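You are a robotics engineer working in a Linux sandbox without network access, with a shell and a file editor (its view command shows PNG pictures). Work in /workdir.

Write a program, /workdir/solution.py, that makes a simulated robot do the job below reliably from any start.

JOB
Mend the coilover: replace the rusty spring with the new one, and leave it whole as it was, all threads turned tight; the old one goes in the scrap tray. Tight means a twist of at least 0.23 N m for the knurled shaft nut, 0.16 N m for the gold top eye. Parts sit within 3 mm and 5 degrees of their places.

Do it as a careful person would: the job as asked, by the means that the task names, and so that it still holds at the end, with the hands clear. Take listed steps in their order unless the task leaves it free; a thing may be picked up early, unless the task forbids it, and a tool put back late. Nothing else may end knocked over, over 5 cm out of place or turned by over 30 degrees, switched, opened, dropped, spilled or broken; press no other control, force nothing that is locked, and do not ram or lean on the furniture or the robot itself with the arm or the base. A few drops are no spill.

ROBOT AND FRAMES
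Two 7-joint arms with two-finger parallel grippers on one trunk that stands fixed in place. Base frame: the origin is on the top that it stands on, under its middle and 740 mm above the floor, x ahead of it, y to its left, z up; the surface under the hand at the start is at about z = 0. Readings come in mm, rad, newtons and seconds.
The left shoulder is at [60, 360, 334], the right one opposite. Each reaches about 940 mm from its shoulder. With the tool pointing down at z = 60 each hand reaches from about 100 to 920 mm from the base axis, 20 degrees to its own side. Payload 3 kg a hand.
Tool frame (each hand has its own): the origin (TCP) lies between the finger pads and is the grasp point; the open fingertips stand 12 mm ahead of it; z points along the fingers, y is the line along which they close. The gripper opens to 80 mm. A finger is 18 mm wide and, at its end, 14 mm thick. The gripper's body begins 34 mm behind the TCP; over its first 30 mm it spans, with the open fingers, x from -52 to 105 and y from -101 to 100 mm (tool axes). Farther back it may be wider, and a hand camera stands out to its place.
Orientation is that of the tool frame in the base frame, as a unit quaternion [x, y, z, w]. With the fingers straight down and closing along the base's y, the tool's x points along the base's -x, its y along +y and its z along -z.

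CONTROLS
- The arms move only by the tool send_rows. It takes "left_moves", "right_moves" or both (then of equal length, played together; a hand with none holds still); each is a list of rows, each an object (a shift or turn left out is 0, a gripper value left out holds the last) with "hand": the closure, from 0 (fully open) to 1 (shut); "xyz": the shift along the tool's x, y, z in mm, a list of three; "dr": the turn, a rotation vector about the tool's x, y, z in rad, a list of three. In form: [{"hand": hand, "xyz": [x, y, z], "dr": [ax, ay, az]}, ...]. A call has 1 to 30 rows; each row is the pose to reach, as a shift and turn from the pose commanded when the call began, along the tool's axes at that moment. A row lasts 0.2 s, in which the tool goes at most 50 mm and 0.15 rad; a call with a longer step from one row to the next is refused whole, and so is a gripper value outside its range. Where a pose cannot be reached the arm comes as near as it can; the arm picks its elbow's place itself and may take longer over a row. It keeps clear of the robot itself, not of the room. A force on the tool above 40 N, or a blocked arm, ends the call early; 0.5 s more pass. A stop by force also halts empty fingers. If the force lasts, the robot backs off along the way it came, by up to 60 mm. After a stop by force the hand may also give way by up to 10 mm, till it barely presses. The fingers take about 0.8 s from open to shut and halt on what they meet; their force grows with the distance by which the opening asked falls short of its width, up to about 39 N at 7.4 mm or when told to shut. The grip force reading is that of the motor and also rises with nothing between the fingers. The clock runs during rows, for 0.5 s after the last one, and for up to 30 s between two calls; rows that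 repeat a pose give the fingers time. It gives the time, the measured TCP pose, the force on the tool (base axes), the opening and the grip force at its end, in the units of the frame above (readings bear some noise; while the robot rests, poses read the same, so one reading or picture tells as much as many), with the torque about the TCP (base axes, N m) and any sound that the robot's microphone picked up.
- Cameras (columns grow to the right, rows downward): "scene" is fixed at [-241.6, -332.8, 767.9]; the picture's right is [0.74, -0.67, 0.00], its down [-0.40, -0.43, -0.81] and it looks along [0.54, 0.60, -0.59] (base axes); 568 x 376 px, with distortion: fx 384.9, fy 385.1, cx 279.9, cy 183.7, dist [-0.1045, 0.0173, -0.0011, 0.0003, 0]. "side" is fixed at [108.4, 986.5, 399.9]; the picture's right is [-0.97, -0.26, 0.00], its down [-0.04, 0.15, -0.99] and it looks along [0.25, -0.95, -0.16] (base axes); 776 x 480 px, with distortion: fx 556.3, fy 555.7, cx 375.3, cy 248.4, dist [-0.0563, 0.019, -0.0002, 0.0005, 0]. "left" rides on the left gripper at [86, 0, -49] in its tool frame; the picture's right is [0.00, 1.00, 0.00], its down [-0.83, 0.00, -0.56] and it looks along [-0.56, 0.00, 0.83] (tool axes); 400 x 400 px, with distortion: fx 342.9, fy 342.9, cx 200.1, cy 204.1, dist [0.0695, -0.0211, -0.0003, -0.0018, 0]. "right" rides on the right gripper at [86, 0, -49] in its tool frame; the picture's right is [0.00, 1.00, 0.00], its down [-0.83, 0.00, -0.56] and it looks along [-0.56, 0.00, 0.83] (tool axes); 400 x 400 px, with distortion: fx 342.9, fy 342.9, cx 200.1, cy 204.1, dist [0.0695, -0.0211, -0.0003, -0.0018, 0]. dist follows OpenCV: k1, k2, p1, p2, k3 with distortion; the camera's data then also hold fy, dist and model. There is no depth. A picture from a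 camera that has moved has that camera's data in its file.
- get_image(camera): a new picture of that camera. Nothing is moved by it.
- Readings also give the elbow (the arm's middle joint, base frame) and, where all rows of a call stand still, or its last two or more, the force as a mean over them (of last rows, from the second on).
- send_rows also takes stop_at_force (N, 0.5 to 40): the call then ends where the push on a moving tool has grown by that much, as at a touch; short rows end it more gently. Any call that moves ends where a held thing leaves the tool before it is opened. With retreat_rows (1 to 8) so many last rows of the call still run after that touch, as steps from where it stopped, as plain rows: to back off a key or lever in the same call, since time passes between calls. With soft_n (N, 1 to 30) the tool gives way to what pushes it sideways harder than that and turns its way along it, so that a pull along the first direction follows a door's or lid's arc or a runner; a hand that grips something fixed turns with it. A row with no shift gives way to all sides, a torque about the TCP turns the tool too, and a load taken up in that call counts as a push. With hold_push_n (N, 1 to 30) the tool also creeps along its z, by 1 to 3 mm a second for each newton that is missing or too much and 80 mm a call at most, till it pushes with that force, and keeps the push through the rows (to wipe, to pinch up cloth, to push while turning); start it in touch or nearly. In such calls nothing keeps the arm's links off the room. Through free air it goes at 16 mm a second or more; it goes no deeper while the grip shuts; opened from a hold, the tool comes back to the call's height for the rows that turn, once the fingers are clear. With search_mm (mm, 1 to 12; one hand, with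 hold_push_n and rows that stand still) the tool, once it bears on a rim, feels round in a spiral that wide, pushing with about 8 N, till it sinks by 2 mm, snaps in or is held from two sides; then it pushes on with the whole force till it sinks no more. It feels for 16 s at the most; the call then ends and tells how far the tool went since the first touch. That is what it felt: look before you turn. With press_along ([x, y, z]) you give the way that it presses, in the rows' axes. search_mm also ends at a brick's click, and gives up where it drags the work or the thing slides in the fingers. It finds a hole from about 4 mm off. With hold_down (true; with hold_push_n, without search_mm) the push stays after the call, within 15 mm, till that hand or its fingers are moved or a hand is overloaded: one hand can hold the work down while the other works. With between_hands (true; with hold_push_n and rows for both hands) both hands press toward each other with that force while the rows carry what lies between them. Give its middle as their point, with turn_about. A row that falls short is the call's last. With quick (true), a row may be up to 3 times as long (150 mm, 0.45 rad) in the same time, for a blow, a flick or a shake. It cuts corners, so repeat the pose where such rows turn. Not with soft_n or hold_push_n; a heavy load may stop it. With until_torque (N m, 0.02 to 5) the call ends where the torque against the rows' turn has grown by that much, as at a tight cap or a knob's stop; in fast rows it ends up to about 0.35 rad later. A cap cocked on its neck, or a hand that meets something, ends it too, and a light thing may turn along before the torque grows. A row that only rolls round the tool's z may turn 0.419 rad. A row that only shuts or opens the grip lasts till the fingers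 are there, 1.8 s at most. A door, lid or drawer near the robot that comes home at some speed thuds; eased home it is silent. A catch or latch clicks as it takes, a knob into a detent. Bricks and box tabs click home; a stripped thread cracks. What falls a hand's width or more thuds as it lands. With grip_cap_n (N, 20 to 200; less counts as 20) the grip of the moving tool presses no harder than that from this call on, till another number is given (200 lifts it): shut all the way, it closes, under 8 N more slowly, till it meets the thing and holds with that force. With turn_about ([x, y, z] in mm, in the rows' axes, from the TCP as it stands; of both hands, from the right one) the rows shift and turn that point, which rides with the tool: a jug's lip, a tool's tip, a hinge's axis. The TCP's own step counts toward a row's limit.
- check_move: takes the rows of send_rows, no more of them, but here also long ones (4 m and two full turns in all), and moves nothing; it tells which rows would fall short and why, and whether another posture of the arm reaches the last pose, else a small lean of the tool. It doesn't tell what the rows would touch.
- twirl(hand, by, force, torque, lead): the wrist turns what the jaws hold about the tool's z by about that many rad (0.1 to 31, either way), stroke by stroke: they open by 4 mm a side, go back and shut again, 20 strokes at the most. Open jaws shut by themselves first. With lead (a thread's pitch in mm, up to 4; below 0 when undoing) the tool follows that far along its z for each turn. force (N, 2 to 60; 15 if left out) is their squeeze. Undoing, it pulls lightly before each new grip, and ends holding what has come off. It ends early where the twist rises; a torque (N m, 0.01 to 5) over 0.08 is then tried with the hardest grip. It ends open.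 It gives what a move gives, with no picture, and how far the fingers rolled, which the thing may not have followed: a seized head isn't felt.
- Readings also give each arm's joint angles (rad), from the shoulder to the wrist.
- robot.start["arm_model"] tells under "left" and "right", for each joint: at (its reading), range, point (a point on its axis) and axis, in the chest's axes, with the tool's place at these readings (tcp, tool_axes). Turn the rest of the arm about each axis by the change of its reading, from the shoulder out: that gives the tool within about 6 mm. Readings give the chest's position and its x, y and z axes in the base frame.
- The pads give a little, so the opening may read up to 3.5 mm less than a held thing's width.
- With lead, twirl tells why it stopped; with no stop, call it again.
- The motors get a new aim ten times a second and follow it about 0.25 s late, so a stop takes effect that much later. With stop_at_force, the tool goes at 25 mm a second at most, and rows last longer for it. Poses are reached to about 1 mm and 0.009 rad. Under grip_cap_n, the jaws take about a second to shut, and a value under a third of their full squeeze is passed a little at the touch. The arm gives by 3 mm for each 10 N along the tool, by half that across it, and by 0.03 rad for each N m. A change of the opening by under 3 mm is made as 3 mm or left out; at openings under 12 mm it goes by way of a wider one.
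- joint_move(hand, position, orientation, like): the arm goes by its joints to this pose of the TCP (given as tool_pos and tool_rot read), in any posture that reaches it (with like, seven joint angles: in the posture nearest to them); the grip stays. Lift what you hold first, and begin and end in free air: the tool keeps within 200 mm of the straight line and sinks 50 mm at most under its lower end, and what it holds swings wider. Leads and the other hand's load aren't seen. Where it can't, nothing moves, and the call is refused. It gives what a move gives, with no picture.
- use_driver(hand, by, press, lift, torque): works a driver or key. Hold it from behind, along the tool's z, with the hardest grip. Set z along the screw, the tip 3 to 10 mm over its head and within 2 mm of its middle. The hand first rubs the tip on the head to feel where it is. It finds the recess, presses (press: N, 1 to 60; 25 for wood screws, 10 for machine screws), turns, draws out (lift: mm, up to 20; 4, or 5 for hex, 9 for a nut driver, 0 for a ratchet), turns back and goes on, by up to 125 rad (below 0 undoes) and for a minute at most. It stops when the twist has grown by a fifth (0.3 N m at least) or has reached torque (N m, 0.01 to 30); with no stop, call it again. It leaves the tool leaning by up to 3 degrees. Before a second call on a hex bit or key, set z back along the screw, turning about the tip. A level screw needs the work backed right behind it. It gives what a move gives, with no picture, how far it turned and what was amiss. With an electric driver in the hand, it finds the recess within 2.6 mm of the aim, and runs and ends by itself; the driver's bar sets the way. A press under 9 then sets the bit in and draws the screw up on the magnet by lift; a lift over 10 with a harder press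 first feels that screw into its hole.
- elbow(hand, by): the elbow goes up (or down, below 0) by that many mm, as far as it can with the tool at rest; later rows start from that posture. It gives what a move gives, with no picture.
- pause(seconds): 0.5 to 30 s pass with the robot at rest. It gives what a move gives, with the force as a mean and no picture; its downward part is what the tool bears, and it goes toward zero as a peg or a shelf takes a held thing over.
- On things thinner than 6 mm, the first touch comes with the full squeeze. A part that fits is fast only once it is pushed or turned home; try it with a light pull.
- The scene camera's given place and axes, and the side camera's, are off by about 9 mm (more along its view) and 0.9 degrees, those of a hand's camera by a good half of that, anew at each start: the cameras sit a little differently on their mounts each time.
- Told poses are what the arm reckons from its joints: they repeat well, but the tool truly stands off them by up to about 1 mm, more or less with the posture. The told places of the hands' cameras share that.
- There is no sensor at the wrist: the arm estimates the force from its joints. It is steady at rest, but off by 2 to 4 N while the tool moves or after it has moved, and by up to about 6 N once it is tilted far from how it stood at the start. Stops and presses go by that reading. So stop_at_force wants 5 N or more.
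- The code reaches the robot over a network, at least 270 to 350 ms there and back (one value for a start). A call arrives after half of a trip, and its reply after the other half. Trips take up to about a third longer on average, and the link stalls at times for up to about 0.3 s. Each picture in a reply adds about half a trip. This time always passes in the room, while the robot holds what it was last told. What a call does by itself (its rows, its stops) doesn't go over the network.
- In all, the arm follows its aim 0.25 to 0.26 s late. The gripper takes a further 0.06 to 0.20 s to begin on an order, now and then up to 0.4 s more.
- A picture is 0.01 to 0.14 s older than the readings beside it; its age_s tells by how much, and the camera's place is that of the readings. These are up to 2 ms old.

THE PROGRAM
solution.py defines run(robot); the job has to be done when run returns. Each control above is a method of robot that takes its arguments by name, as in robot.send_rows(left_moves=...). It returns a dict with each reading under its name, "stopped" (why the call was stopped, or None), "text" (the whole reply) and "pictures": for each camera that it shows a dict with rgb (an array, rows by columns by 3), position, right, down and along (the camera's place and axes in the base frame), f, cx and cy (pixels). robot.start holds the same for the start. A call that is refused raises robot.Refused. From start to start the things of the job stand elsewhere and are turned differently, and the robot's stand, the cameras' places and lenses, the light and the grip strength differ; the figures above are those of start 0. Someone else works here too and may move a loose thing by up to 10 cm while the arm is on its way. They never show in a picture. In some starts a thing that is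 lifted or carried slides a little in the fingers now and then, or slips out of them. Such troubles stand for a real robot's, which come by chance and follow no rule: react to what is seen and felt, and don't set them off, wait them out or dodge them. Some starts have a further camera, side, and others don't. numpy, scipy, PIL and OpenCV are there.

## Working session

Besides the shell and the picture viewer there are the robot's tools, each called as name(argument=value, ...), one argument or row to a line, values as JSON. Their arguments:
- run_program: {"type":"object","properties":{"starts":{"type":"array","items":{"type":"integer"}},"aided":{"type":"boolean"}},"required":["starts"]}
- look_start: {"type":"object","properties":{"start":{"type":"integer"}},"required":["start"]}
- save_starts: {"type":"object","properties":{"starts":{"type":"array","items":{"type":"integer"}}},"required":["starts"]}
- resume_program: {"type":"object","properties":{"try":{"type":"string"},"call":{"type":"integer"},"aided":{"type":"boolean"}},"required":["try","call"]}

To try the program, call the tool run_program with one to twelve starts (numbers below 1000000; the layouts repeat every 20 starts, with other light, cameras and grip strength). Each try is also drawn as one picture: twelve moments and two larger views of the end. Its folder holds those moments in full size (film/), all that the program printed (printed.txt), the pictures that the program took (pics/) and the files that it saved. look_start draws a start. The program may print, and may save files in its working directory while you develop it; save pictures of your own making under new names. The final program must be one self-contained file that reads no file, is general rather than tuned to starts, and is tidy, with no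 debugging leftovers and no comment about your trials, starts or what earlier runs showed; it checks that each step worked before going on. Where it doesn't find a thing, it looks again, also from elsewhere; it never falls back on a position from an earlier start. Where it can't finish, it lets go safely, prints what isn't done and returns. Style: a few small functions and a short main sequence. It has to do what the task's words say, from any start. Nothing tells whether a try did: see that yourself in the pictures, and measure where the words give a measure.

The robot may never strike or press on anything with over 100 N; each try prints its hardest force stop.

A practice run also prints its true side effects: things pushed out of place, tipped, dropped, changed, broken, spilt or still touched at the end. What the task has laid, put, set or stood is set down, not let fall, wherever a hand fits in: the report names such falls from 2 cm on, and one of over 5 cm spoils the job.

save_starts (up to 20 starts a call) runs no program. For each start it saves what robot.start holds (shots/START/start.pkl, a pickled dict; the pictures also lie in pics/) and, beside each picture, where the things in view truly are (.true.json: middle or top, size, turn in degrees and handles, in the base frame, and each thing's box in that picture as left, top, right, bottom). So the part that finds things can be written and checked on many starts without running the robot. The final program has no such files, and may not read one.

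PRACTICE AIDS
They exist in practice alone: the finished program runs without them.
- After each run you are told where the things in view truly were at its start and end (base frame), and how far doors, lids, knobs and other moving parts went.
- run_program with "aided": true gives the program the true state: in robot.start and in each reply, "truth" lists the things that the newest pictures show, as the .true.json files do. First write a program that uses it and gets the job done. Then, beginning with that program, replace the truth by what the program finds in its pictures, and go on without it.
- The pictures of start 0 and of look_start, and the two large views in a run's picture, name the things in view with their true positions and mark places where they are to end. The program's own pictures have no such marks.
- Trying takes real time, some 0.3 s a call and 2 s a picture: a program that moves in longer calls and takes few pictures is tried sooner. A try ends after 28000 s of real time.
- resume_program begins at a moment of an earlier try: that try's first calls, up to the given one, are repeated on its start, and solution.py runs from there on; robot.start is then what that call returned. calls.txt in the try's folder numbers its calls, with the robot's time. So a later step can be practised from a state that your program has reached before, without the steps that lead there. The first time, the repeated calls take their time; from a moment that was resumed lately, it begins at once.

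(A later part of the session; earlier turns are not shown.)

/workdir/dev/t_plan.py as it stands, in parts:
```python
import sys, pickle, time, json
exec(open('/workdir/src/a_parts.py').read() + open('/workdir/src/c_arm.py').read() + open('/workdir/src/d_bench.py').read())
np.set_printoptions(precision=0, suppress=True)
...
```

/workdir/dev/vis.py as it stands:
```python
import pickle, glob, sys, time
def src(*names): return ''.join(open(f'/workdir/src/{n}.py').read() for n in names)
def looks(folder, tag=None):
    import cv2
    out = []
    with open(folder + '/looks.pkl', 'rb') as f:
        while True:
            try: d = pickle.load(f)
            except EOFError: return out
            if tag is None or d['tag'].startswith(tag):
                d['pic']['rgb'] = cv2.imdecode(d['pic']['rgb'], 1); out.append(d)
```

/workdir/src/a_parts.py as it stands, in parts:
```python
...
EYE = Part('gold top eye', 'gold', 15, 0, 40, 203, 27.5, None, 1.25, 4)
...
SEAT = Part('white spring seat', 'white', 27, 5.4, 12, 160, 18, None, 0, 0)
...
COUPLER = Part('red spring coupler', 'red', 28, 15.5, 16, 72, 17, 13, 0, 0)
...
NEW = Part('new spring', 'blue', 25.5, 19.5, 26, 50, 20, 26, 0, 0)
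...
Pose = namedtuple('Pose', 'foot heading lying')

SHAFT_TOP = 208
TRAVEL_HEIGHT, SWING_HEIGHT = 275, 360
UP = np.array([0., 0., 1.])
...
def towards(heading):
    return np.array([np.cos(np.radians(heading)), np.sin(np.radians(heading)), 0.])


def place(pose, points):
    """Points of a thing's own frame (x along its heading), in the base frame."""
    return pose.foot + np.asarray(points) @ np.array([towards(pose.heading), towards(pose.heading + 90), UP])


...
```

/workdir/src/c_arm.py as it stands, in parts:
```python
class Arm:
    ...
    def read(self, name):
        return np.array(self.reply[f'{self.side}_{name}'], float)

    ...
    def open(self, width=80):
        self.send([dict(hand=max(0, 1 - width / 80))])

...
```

View /workdir/m.png

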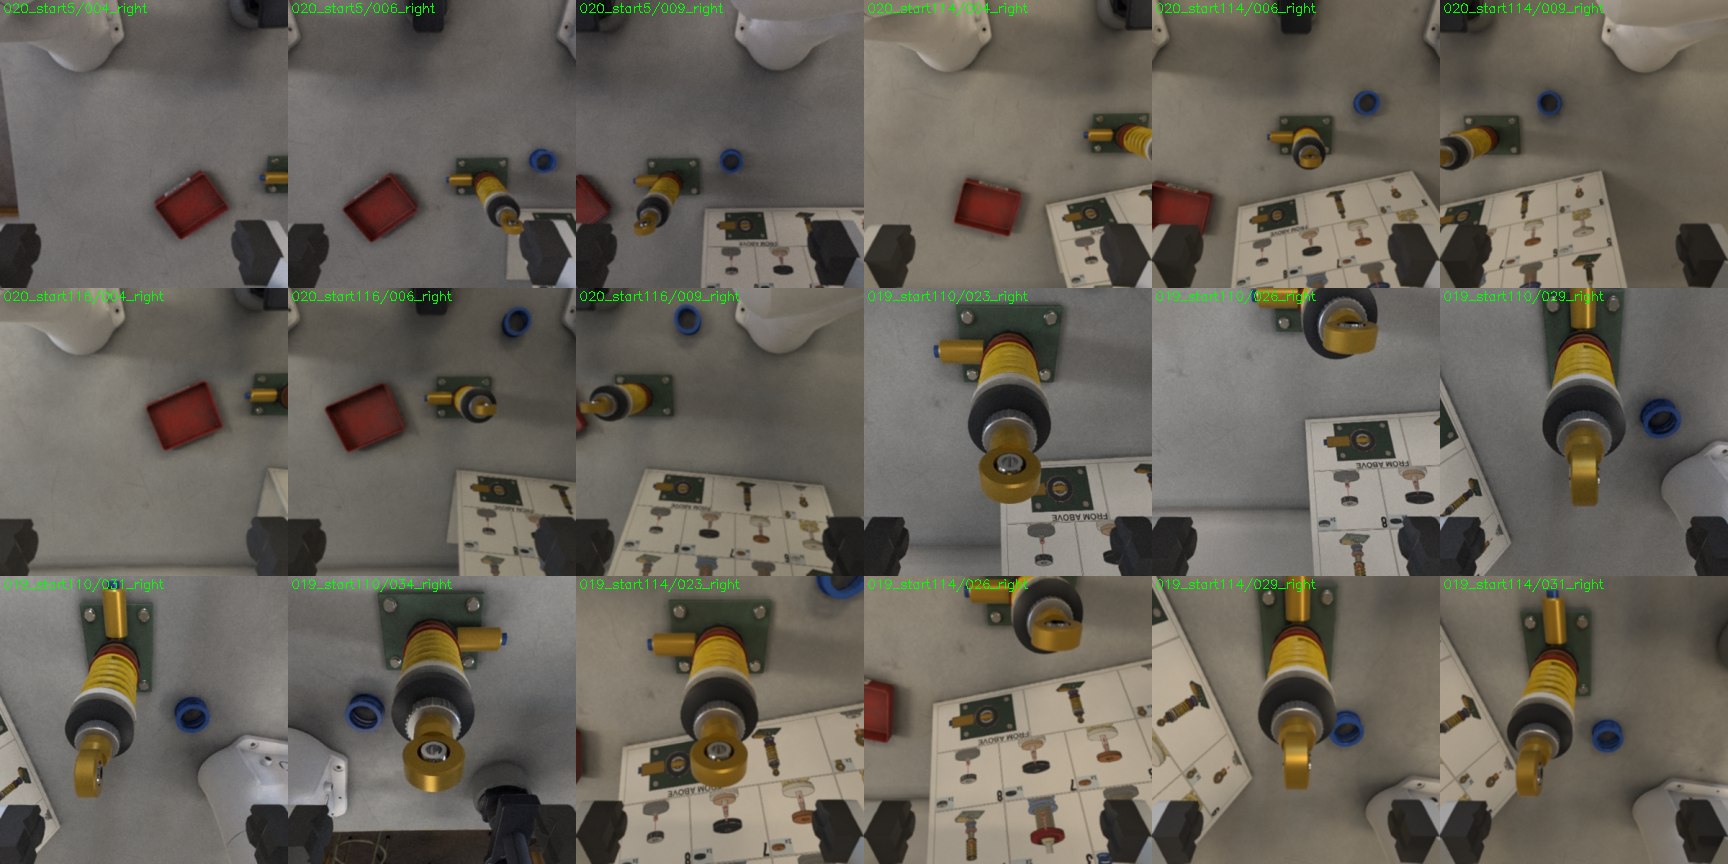

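```bash
cd /workdir && cat > src/b_view.py <<'E'


class View:
    """A hand camera's picture, with the error of its mount (shift and turn, in its own axes) taken out."""

    def __init__(self, picture, error):
        self.picture = picture
        self.mount(error)
        rgb = cv2.GaussianBlur(picture['rgb'].astype(np.float32), (0, 0), 0.9) + 2
        pixels = rgb[:300].reshape(-1, 3)
        greyish = np.ptp(pixels, axis=1) < 0.3 * pixels.max(axis=1)
        self.rgb = rgb / np.median(pixels[greyish] if greyish.any() else pixels, axis=0)
        self.hsv = cv2.cvtColor(self.rgb, cv2.COLOR_RGB2HSV)
        self.hsv[..., 0] = (self.hsv[..., 0] + 60) % 360 - 60
        self.rgb[305:, :125] = self.rgb[305:, 275:] = np.nan  # the fingers

    def mount(self, error):
        axes = np.column_stack([self.picture[name] for name in ('right', 'down', 'along')])
        self.origin = self.picture['position'] + axes @ error[:3]
        self.axes = axes @ Rotation.from_rotvec(error[3:]).as_matrix()

    def project(self, points):
        local = (points - self.origin) @ self.axes
        x, y = (local[..., k] / np.maximum(local[..., 2], 1) for k in (0, 1))
        k1, k2, p1, p2, _ = self.picture.get('dist', np.zeros(5))
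        rr = np.minimum(x * x + y * y, 1.5)
        gain = 1 + k1 * rr + k2 * rr * rr
        x, y = x * gain + 2 * p1 * x * y + p2 * (rr + 2 * x * x), y * gain + p1 * (rr + 2 * y * y) + 2 * p2 * x * y
        focal = self.picture['f'], self.picture.get('fy', self.picture['f'])
        return np.stack([x, y], -1) * focal + (self.picture['cx'], self.picture['cy'])

    def sample(self, image, points):
        """The image's values at a 2-D array of points in space; NaN where they are out of sight."""
        return cv2.remap(image, self.project(points).astype(np.float32), None, cv2.INTER_LINEAR, borderValue=(np.nan,) * 3)

    def mask(self, colour):
        return cv2.inRange(self.hsv, *COLOURS[colour]) / np.float32(255) + 0 * self.rgb[..., 0]


# Rows of (point, outward direction, normal of the face): edges lie on an outline, patches show the colour.
Shape = namedtuple('Shape', 'colour edges patches')


def circle(radius, height, facing, count=36):
    out = np.array([towards(angle) for angle in np.arange(count) * 360 / count])
    return np.stack([radius * out + height * UP, out, np.tile(facing * UP, (count, 1))], 1)


def rectangle(length, width, height):
    rows = [(out * a / 2 + np.cross(UP, out) * t * b + height * UP, out, UP)
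            for out, a, b in zip(map(towards, (0, 90, 180, 270)), (length, width) * 2, (width, length) * 2)
            for t in np.linspace(-0.45, 0.45, 9)]
    return np.array(rows)


def turned(rows, matrix, shift):
    return rows @ np.transpose(matrix) + np.array([shift, np.zeros(3), np.zeros(3)])


def shape_of(part, lying=False):
    """What the part looks like, upright or lying with its top towards x."""
    spigot = 4 if part in (SEAT, COUPLER) else 0
    top = part.height - (spigot if part is COUPLER else 0)
    edges = np.vstack([circle(part.radius, top, 1), circle(part.radius, spigot, -1), circle(part.bore, part.height, 1, 18)])
    patches = np.vstack([circle(part.radius - 3, top, 1, 12), circle(part.radius - 3, spigot, -1, 12)])
    if part is EYE:
        upright = [[1, 0, 0], [0, 0, -1], [0, 1, 0]], 25 * UP
        edges = np.vstack([turned(np.vstack([circle(15, 7, 1), circle(15, -7, -1)]), *upright), circle(11, 0, -1, 24)])
        patches = np.vstack([turned(np.vstack([circle(12.5, 7, 1, 12), circle(12.5, -7, -1, 12)]), *upright), circle(9, 5, 1, 12)])
    if lying:
        laid = [[0, 0, 1], [1, 0, 0], [0, 1, 0]], [-part.height / 2, 0, 9 if part is EYE else part.radius]
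        edges, patches = turned(edges, *laid), turned(patches, *laid)
    return Shape(part.colour, edges, patches)


def leaflet_shape():
    """The lower part of the leaning board, with the foot in the middle of its front edge."""
    lean = Rotation.from_euler('y', -63, degrees=True).as_matrix()
    edges, patches = (turned(rectangle(200 - inset, 420 - inset, 0)[9:], lean, lean @ [100, 0, 0]) for inset in (0, 22))
    return Shape('white', edges, patches)


PLATE = Shape('green', rectangle(90, 120, 8), rectangle(76, 106, 8))
TRAY = Shape('red', rectangle(140, 110, 28), np.vstack([rectangle(120, 90, 14), rectangle(70, 50, 4)]))


def rate(views, shape, feet, heading, gap):
    """How well (0 to 1) the shape's edges and colour show in the views, for each of the feet."""
    spin = Rotation.from_euler('z', heading, degrees=True).as_matrix()
    edges, patches = shape.edges @ spin.T, shape.patches @ spin.T
    steps, tones = [], []
    for view in views:
        sight = view.origin - feet - edges[:, 0].mean(axis=0)
        inner, outer = (view.sample(view.rgb, feet[:, None] + edges[:, 0] + side * gap * edges[:, 1]) for side in (-1, 1))
        step = np.tanh(5 * np.linalg.norm(inner - outer, axis=2) / (inner + outer + 0.3).mean(axis=2))
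        steps.append(np.where(np.maximum(sight @ edges[:, 1].T, sight @ edges[:, 2].T) > 0, step, np.nan))
        tone = view.sample(view.mask(shape.colour), feet[:, None] + patches[:, 0])
        tones.append(np.where(np.maximum(sight @ patches[:, 1].T, sight @ patches[:, 2].T) > 0, tone, np.nan))
    step, tone = (np.nansum(values, axis=1) / np.maximum(np.isfinite(values).sum(axis=1), 0.6 * len(rows))
                  for values, rows in ((np.hstack(steps), edges), (np.hstack(tones), patches)))
    return step * np.minimum(1, 0.15 + 1.3 * tone)


def lattice(middle, spans, step):
    lines = [np.arange(-(span // step), span // step + 1) * step for span in spans]
    return middle + np.stack(np.meshgrid(*lines), -1).reshape(-1, 3)


def fit(views, shape, feet, headings, step, finest, level=True):
    """The best of these feet and headings, refined by ever smaller steps; gives (score, foot, heading)."""
    spread = np.ptp(headings) / max(1, len(headings) - 1)
    while True:
        scores = np.array([rate(views, shape, feet, heading, max(0.8 * step, finest)) for heading in headings])
        turn, index = np.unravel_index(scores.argmax(), scores.shape)
        if step < finest / 3:
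            return scores.max(), feet[index], headings[turn]
        step, spread = step / 2, spread / 2
        feet = lattice(feet[index], (3 * step, 3 * step, 0 if level else 4 * step), step)
        headings = np.unique(headings[turn] + spread * np.arange(-2, 3))
E
python3 - <<'E'
p='/workdir/src/a_parts.py'; s=open(p).read()
s=s.replace("SHAFT_TOP = 208","""# Least and greatest hue, saturation and brightness, with the table's grey at brightness 1.
COLOURS = {'red': ((-25, .45, .15), (14, 1, 9)), 'brown': ((8, .4, .15), (38, 1, 9)), 'gold': ((32, .45, .2), (62, 1, 9)),
           'green': ((75, .1, .1), (185, 1, .8)), 'blue': ((200, .4, .15), (245, 1, 9)), 'black': ((-60, 0, 0), (300, .5, .55)),
           'grey': ((-60, 0, .5), (300, .25, 9)), 'white': ((-60, 0, 1.08), (300, .3, 9))}

SHAFT_TOP = 208""")
open(p,'w').write(s)
E
cat > dev/t_survey.py <<'E'
from vis import *
import json
exec(src('a_parts', 'b_view'))
np.set_printoptions(precision=1, suppress=True)
def layout(i):
    T={}
    for f in glob.glob(f'/workdir/shots/{i}/pics/*.true.json'):
        for t in json.load(open(f))['things']: T.setdefault(t['name'],t)
    return T
def draw(v, items):
    im = v.picture['rgb'][..., ::-1].copy()
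    for sh, foot, h in items:
        for rows, col in ((sh.edges, (0, 255, 0)), (sh.patches, (255, 0, 255))):
            for q in v.project(place(Pose(foot, h, 0), rows[:, 0])): cv2.circle(im, (int(round(q[0] * 8)), int(round(q[1] * 8))), 6, col, -1, cv2.LINE_AA, 3)
    return im
if __name__ == '__main__':
  ims = []
  for run in sys.argv[1:]:
    T = layout(int(run.split('start')[1]) % 20); t0 = time.time()
    V = [View(l['pic'], np.zeros(6)) for l in looks(run, 'survey')]
    table = lambda step: lattice([330, 50, 0], (300, 480, 0), step)
    pl = fit(V, PLATE, table(8), [0], 8, 3); tr = fit(V, TRAY, table(12), np.arange(0, 180, 20), 12, 3)
    lf = fit(V, leaflet_shape(), lattice([480, 200, 0], (160, 320, 0), 8), np.arange(-24, 25, 3), 8, 3)
    nw = fit(V, shape_of(NEW), table(5), [0], 5, 2)
    out = f"{run[-9:]} plate {pl[0]:.2f} {pl[1][:2] - T['gold top eye']['centre'][:2]} tray {tr[0]:.2f} {tr[1][:2] - T['scrap']['top'][:2]} {(tr[2] - T['scrap']['yaw'] + 90) % 180 - 90:.0f} new {nw[0]:.2f} {nw[1][:2] - T['new spring']['centre'][:2]} leaflet {lf[0]:.2f}"
    if 'leaflet' in T: out += f" {(lf[1] + 96 * towards(lf[2]))[:2] - T['leaflet']['centre'][:2]} {lf[2] - 90 - T['leaflet']['yaw']:.0f}"
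    print(out, '%.0fs' % (time.time() - t0))
    ims += [draw(v, [(PLATE, *pl[1:]), (TRAY, *tr[1:]), (leaflet_shape(), *lf[1:]), (shape_of(NEW), *nw[1:])]) for v in V[1:3]]
  ims = ims[:8]; cv2.imwrite('/workdir/m.png', np.vstack([np.hstack(ims[k:k + 4]) for k in range(0, len(ims) - 3, 4)]))
E
python3 dev/t_survey.py runs/020_* runs/019_*
```

```text
_start114 plate 0.59 [-1.5  3. ] tray 0.82 [-5.   3.5] -0 new 0.71 [1.9 0.1] leaflet 0.89 [-0.3 -0.1] 1 4s
_start116 plate 0.63 [-8.5 -5. ] tray 0.90 [-8.2 -2.2] -0 new 0.85 [-9.  -3.8] leaflet 0.73 [-7.5 -1.2] 0 4s
20_start5 plate 0.58 [-2.5 -4. ] tray 0.80 [-0.8 -2.2] 0 new 0.70 [-2.1 -5. ] leaflet 0.83 [-1.5 -0.6] 1 3s
_start103 plate 0.63 [2.5 1.5] tray 0.90 [0.5 2.8] 0 new 0.83 [-0.6  0.5] leaflet 0.81 [5.1 0.5] -0 7s
_start110 plate 0.61 [-0.5  3. ] tray 0.90 [-2.  2.] 0 new 0.86 [-3.5  1.1] leaflet 0.80 [-2.3  1.7] 0 7s
_start114 plate 0.53 [2.5 1. ] tray 0.77 [-2.   4.2] 2 new 0.73 [1.9 1.4] leaflet 0.72 [ 0.3 -0.9] 0 9s
_start116 plate 0.80 [-5.5 -3. ] tray 0.90 [-7.5 -2.2] -0 new 0.86 [-8.4 -3.8] leaflet 0.63 [-5.1 -2.8] -0 8s
```

View /workdir/m.png

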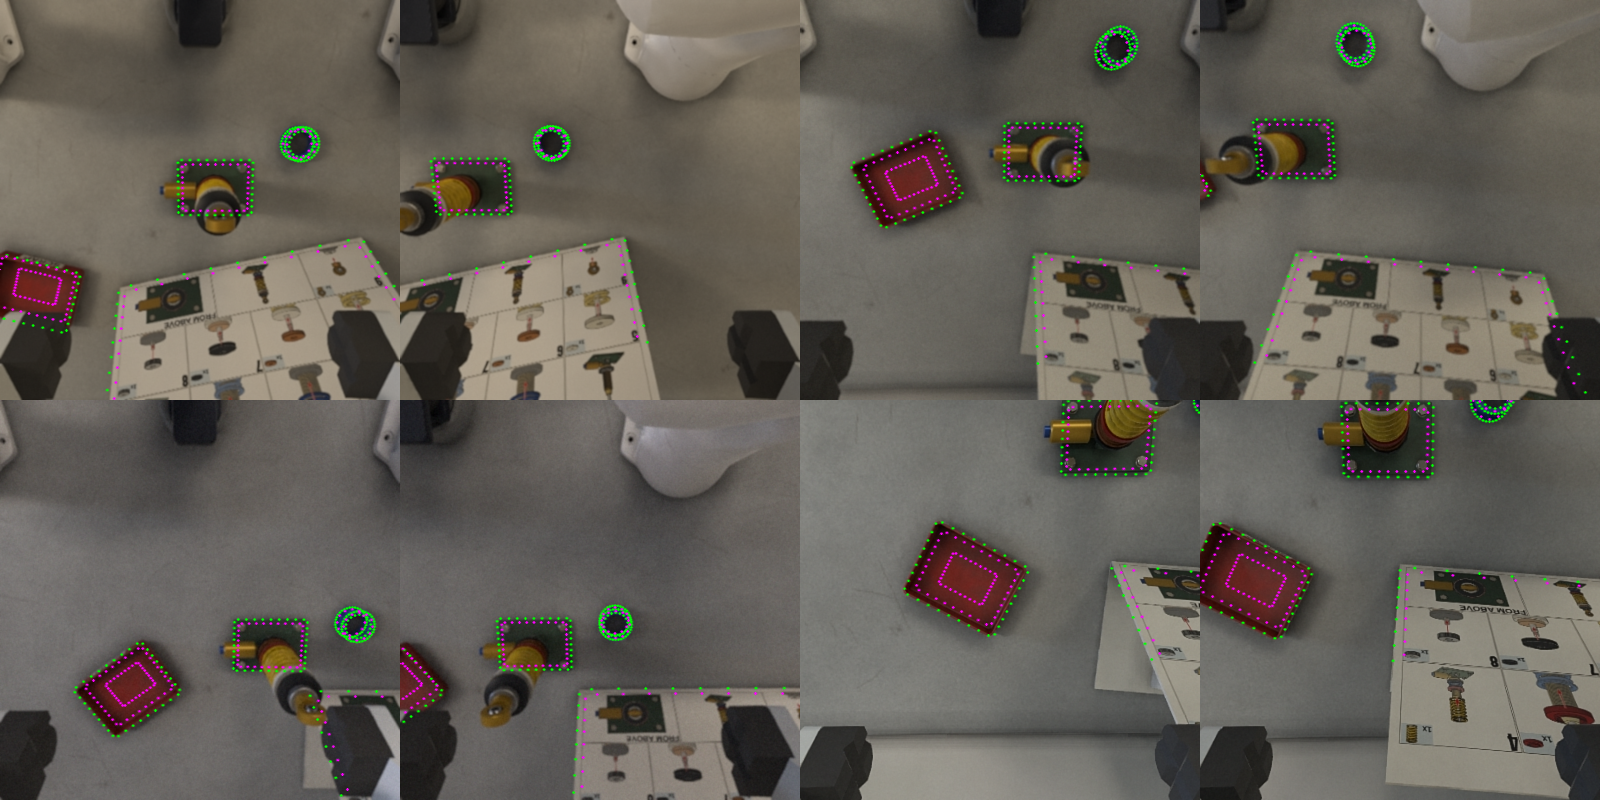

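```bash
cd /workdir; ls; ls runs; wc -l src/* dev/*
```

```text
__pycache__
dev
m.png
m_scene.png
pics
runs
shots
solution.py
src
start0
z0.png
002_start0
003_start0
004_start0
005_start0
006_start0
007_start0
008_start0
009_start11
009_start12
009_start13
009_start17
009_start2
009_start4
009_start5
009_start8
010_start25
010_start32
010_start45
010_start5
010_start52
010_start65
011_start5
012_start0
013_start0
014_start0
015_start0
016_start0
017_start0
018_start0
019_start103
019_start110
019_start114
019_start116
020_start114
020_start116
020_start5
   83 src/a_parts.py
  119 src/b_view.py
  114 src/c_arm.py
  117 src/d_bench.py
  214 src/e_job.py
   12 dev/aid0.py
   28 dev/aid1.py
   92 dev/base.py
   12 dev/e1.py
   21 dev/e10.py
   28 dev/e11.py
   18 dev/e12.py
   15 dev/e13.py
   16 dev/e14.py
   21 dev/e15.py
    7 dev/e16.py
   14 dev/e2.py
   18 dev/e20.py
   22 dev/e3.py
   13 dev/e4.py
   18 dev/e5.py
   17 dev/e6.py
   30 dev/e7.py
   23 dev/e8.py
   26 dev/e9.py
   15 dev/k1.py
   18 dev/k2.py
   35 dev/kin.py
   12 dev/mont.py
   15 dev/t_ortho.py
   33 dev/t_plan.py
   29 dev/t_survey.py
   27 dev/trace.py
   11 dev/vis.py
 1293 total
```

```bash
cd /workdir; cat src/a_parts.py src/b_view.py
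```

```text
"""Mends the coilover.

The right arm takes the parts off one by one, parks them, swaps the spring and builds up again.
Discs, nut and eye are held from above. Springs and coupler sit too deep on the shaft for that: they
are held from the side and wait on the upright main spring (the "tower"), where the hand fits.
Lengths are in mm and in the base frame; yaw, tilt and heading are in degrees.
"""
from collections import namedtuple

import cv2
import numpy as np
from scipy.optimize import least_squares
from scipy.spatial.transform import Rotation

# level: height of the part's foot on the damper; hold, side_hold: height of the TCP over that foot.
Part = namedtuple('Part', 'name colour radius bore height level hold side_hold pitch turns')
EYE = Part('gold top eye', 'gold', 15, 0, 40, 203, 27.5, None, 1.25, 4)
NUT = Part('knurled shaft nut', 'grey', 15, 5, 10, 192, 13.5, None, 1.5, 6)
PERCH = Part('black top perch', 'black', 26, 5.4, 12, 180, 14, None, 0, 0)
WASHER = Part('bronze thrust washer', 'brown', 21, 5.4, 8, 172, 14, None, 0, 0)
SEAT = Part('white spring seat', 'white', 27, 5.4, 12, 160, 18, None, 0, 0)
MAIN = Part('yellow main spring', 'gold', 28, 21, 80, 84, 72, 70, 0, 0)
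COUPLER = Part('red spring coupler', 'red', 28, 15.5, 16, 72, 17, 13, 0, 0)
RUSTY = Part('rusty spring', 'brown', 25.5, 19.5, 26, 50, 20, 26, 0, 0)
NEW = Part('new spring', 'blue', 25.5, 19.5, 26, 50, 20, 26, 0, 0)
ON_TOWER = {MAIN: (None, 0), COUPLER: (MAIN, 76), RUSTY: (COUPLER, 88), NEW: (COUPLER, 88)}

# foot: the point on its support under the thing's middle; heading: where its top points when lying,
# else where the eye's ring or the tray's length runs, or where the leaflet leans to.
Pose = namedtuple('Pose', 'foot heading lying')

# Least and greatest hue, saturation and brightness, with the table's grey at brightness 1.
COLOURS = {'red': ((-25, .45, .15), (14, 1, 9)), 'brown': ((8, .4, .15), (38, 1, 9)), 'gold': ((32, .45, .2), (62, 1, 9)),
           'green': ((75, .1, .1), (185, 1, .8)), 'blue': ((200, .4, .15), (245, 1, 9)), 'black': ((-60, 0, 0), (300, .5, .55)),
           'grey': ((-60, 0, .5), (300, .25, 9)), 'white': ((-60, 0, 1.08), (300, .3, 9))}

SHAFT_TOP = 208
TRAVEL_HEIGHT, SWING_HEIGHT = 275, 360
UP = np.array([0., 0., 1.])
SIDE_POSTURE = [0.9, 0.3, 0.0, 2.4, 2.4, 1.15, 0.3]


class Retry(Exception):
    """A step went wrong in a way that a new look and another go may mend."""


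class GiveUp(Exception):
    """The job cannot be finished."""


def frame(yaw, tilt=0):
    """Tool axes with the camera on the yaw side and the fingers tilted from the vertical that way."""
    return Rotation.from_euler('ZY', [yaw, -tilt], degrees=True).as_matrix() @ np.diag([1., -1., -1.])


def towards(heading):
    return np.array([np.cos(np.radians(heading)), np.sin(np.radians(heading)), 0.])


def place(pose, points):
    """Points of a thing's own frame (x along its heading), in the base frame."""
    return pose.foot + np.asarray(points) @ np.array([towards(pose.heading), towards(pose.heading + 90), UP])


def apart(a, b):
    return np.hypot(a[0] - b[0], a[1] - b[1])


def sideways(rot):
    return rot[2, 2] > -0.5


def grasp_point(part, foot, rot):
    """Where the TCP goes to hold the part; from the side it stays short, to keep the camera off the shaft."""
    return foot + (part.side_hold * UP - 4 * rot[:, 2] * (1 - UP) if sideways(rot) else part.hold * UP)


def look_point(part, foot, rot):
    """Where the TCP goes for the camera to see the part from close by."""
    return foot + (part.height + 68) * UP - 50 * rot[:, 2] * (1 - UP)


TOP, SIDE = frame(270), frame(90, 72)


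class View:
    """A hand camera's picture, with the error of its mount (shift and turn, in its own axes) taken out."""

    def __init__(self, picture, error):
        self.picture = picture
        self.mount(error)
        rgb = cv2.GaussianBlur(picture['rgb'].astype(np.float32), (0, 0), 0.9) + 2
        pixels = rgb[:300].reshape(-1, 3)
        greyish = np.ptp(pixels, axis=1) < 0.3 * pixels.max(axis=1)
        self.rgb = rgb / np.median(pixels[greyish] if greyish.any() else pixels, axis=0)
        self.hsv = cv2.cvtColor(self.rgb, cv2.COLOR_RGB2HSV)
        self.hsv[..., 0] = (self.hsv[..., 0] + 60) % 360 - 60
        self.rgb[305:, :125] = self.rgb[305:, 275:] = np.nan  # the fingers

    def mount(self, error):
        axes = np.column_stack([self.picture[name] for name in ('right', 'down', 'along')])
        self.origin = self.picture['position'] + axes @ error[:3]
        self.axes = axes @ Rotation.from_rotvec(error[3:]).as_matrix()

    def project(self, points):
        local = (points - self.origin) @ self.axes
        x, y = (local[..., k] / np.maximum(local[..., 2], 1) for k in (0, 1))
        k1, k2, p1, p2, _ = self.picture.get('dist', np.zeros(5))
        rr = np.minimum(x * x + y * y, 1.5)
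        gain = 1 + k1 * rr + k2 * rr * rr
        x, y = x * gain + 2 * p1 * x * y + p2 * (rr + 2 * x * x), y * gain + p1 * (rr + 2 * y * y) + 2 * p2 * x * y
        focal = self.picture['f'], self.picture.get('fy', self.picture['f'])
        return np.stack([x, y], -1) * focal + (self.picture['cx'], self.picture['cy'])

    def sample(self, image, points):
        """The image's values at a 2-D array of points in space; NaN where they are out of sight."""
        return cv2.remap(image, self.project(points).astype(np.float32), None, cv2.INTER_LINEAR, borderValue=(np.nan,) * 3)

    def mask(self, colour):
        return cv2.inRange(self.hsv, *COLOURS[colour]) / np.float32(255) + 0 * self.rgb[..., 0]


# Rows of (point, outward direction, normal of the face): edges lie on an outline, patches show the colour.
Shape = namedtuple('Shape', 'colour edges patches')


def circle(radius, height, facing, count=36):
    out = np.array([towards(angle) for angle in np.arange(count) * 360 / count])
    return np.stack([radius * out + height * UP, out, np.tile(facing * UP, (count, 1))], 1)


def rectangle(length, width, height):
    rows = [(out * a / 2 + np.cross(UP, out) * t * b + height * UP, out, UP)
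            for out, a, b in zip(map(towards, (0, 90, 180, 270)), (length, width) * 2, (width, length) * 2)
            for t in np.linspace(-0.45, 0.45, 9)]
    return np.array(rows)


def turned(rows, matrix, shift):
    return rows @ np.transpose(matrix) + np.array([shift, np.zeros(3), np.zeros(3)])


def shape_of(part, lying=False):
    """What the part looks like, upright or lying with its top towards x."""
    spigot = 4 if part in (SEAT, COUPLER) else 0
    top = part.height - (spigot if part is COUPLER else 0)
    edges = np.vstack([circle(part.radius, top, 1), circle(part.radius, spigot, -1), circle(part.bore, part.height, 1, 18)])
    patches = np.vstack([circle(part.radius - 3, top, 1, 12), circle(part.radius - 3, spigot, -1, 12)])
    if part is EYE:
        upright = [[1, 0, 0], [0, 0, -1], [0, 1, 0]], 25 * UP
        edges = np.vstack([turned(np.vstack([circle(15, 7, 1), circle(15, -7, -1)]), *upright), circle(11, 0, -1, 24)])
        patches = np.vstack([turned(np.vstack([circle(12.5, 7, 1, 12), circle(12.5, -7, -1, 12)]), *upright), circle(9, 5, 1, 12)])
    if lying:
        laid = [[0, 0, 1], [1, 0, 0], [0, 1, 0]], [-part.height / 2, 0, 9 if part is EYE else part.radius]
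        edges, patches = turned(edges, *laid), turned(patches, *laid)
    return Shape(part.colour, edges, patches)


def leaflet_shape():
    """The lower part of the leaning board, with the foot in the middle of its front edge."""
    lean = Rotation.from_euler('y', -63, degrees=True).as_matrix()
    edges, patches = (turned(rectangle(200 - inset, 420 - inset, 0)[9:], lean, lean @ [100, 0, 0]) for inset in (0, 22))
    return Shape('white', edges, patches)


PLATE = Shape('green', rectangle(90, 120, 8), rectangle(76, 106, 8))
TRAY = Shape('red', rectangle(140, 110, 28), np.vstack([rectangle(120, 90, 14), rectangle(70, 50, 4)]))


def rate(views, shape, feet, heading, gap):
    """How well (0 to 1) the shape's edges and colour show in the views, for each of the feet."""
    spin = Rotation.from_euler('z', heading, degrees=True).as_matrix()
    edges, patches = shape.edges @ spin.T, shape.patches @ spin.T
    steps, tones = [], []
    for view in views:
        sight = view.origin - feet - edges[:, 0].mean(axis=0)
        inner, outer = (view.sample(view.rgb, feet[:, None] + edges[:, 0] + side * gap * edges[:, 1]) for side in (-1, 1))
        step = np.tanh(5 * np.linalg.norm(inner - outer, axis=2) / (inner + outer + 0.3).mean(axis=2))
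        steps.append(np.where(np.maximum(sight @ edges[:, 1].T, sight @ edges[:, 2].T) > 0, step, np.nan))
        tone = view.sample(view.mask(shape.colour), feet[:, None] + patches[:, 0])
        tones.append(np.where(np.maximum(sight @ patches[:, 1].T, sight @ patches[:, 2].T) > 0, tone, np.nan))
    step, tone = (np.nansum(values, axis=1) / np.maximum(np.isfinite(values).sum(axis=1), 0.6 * len(rows))
                  for values, rows in ((np.hstack(steps), edges), (np.hstack(tones), patches)))
    return step * np.minimum(1, 0.15 + 1.3 * tone)


def lattice(middle, spans, step):
    lines = [np.arange(-(span // step), span // step + 1) * step for span in spans]
    return middle + np.stack(np.meshgrid(*lines), -1).reshape(-1, 3)


def fit(views, shape, feet, headings, step, finest, level=True):
    """The best of these feet and headings, refined by ever smaller steps; gives (score, foot, heading)."""
    spread = np.ptp(headings) / max(1, len(headings) - 1)
    while True:
        scores = np.array([rate(views, shape, feet, heading, max(0.8 * step, finest)) for heading in headings])
        turn, index = np.unravel_index(scores.argmax(), scores.shape)
        if step < finest / 3:
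            return scores.max(), feet[index], headings[turn]
        step, spread = step / 2, spread / 2
        feet = lattice(feet[index], (3 * step, 3 * step, 0 if level else 4 * step), step)
        headings = np.unique(headings[turn] + spread * np.arange(-2, 3))
```

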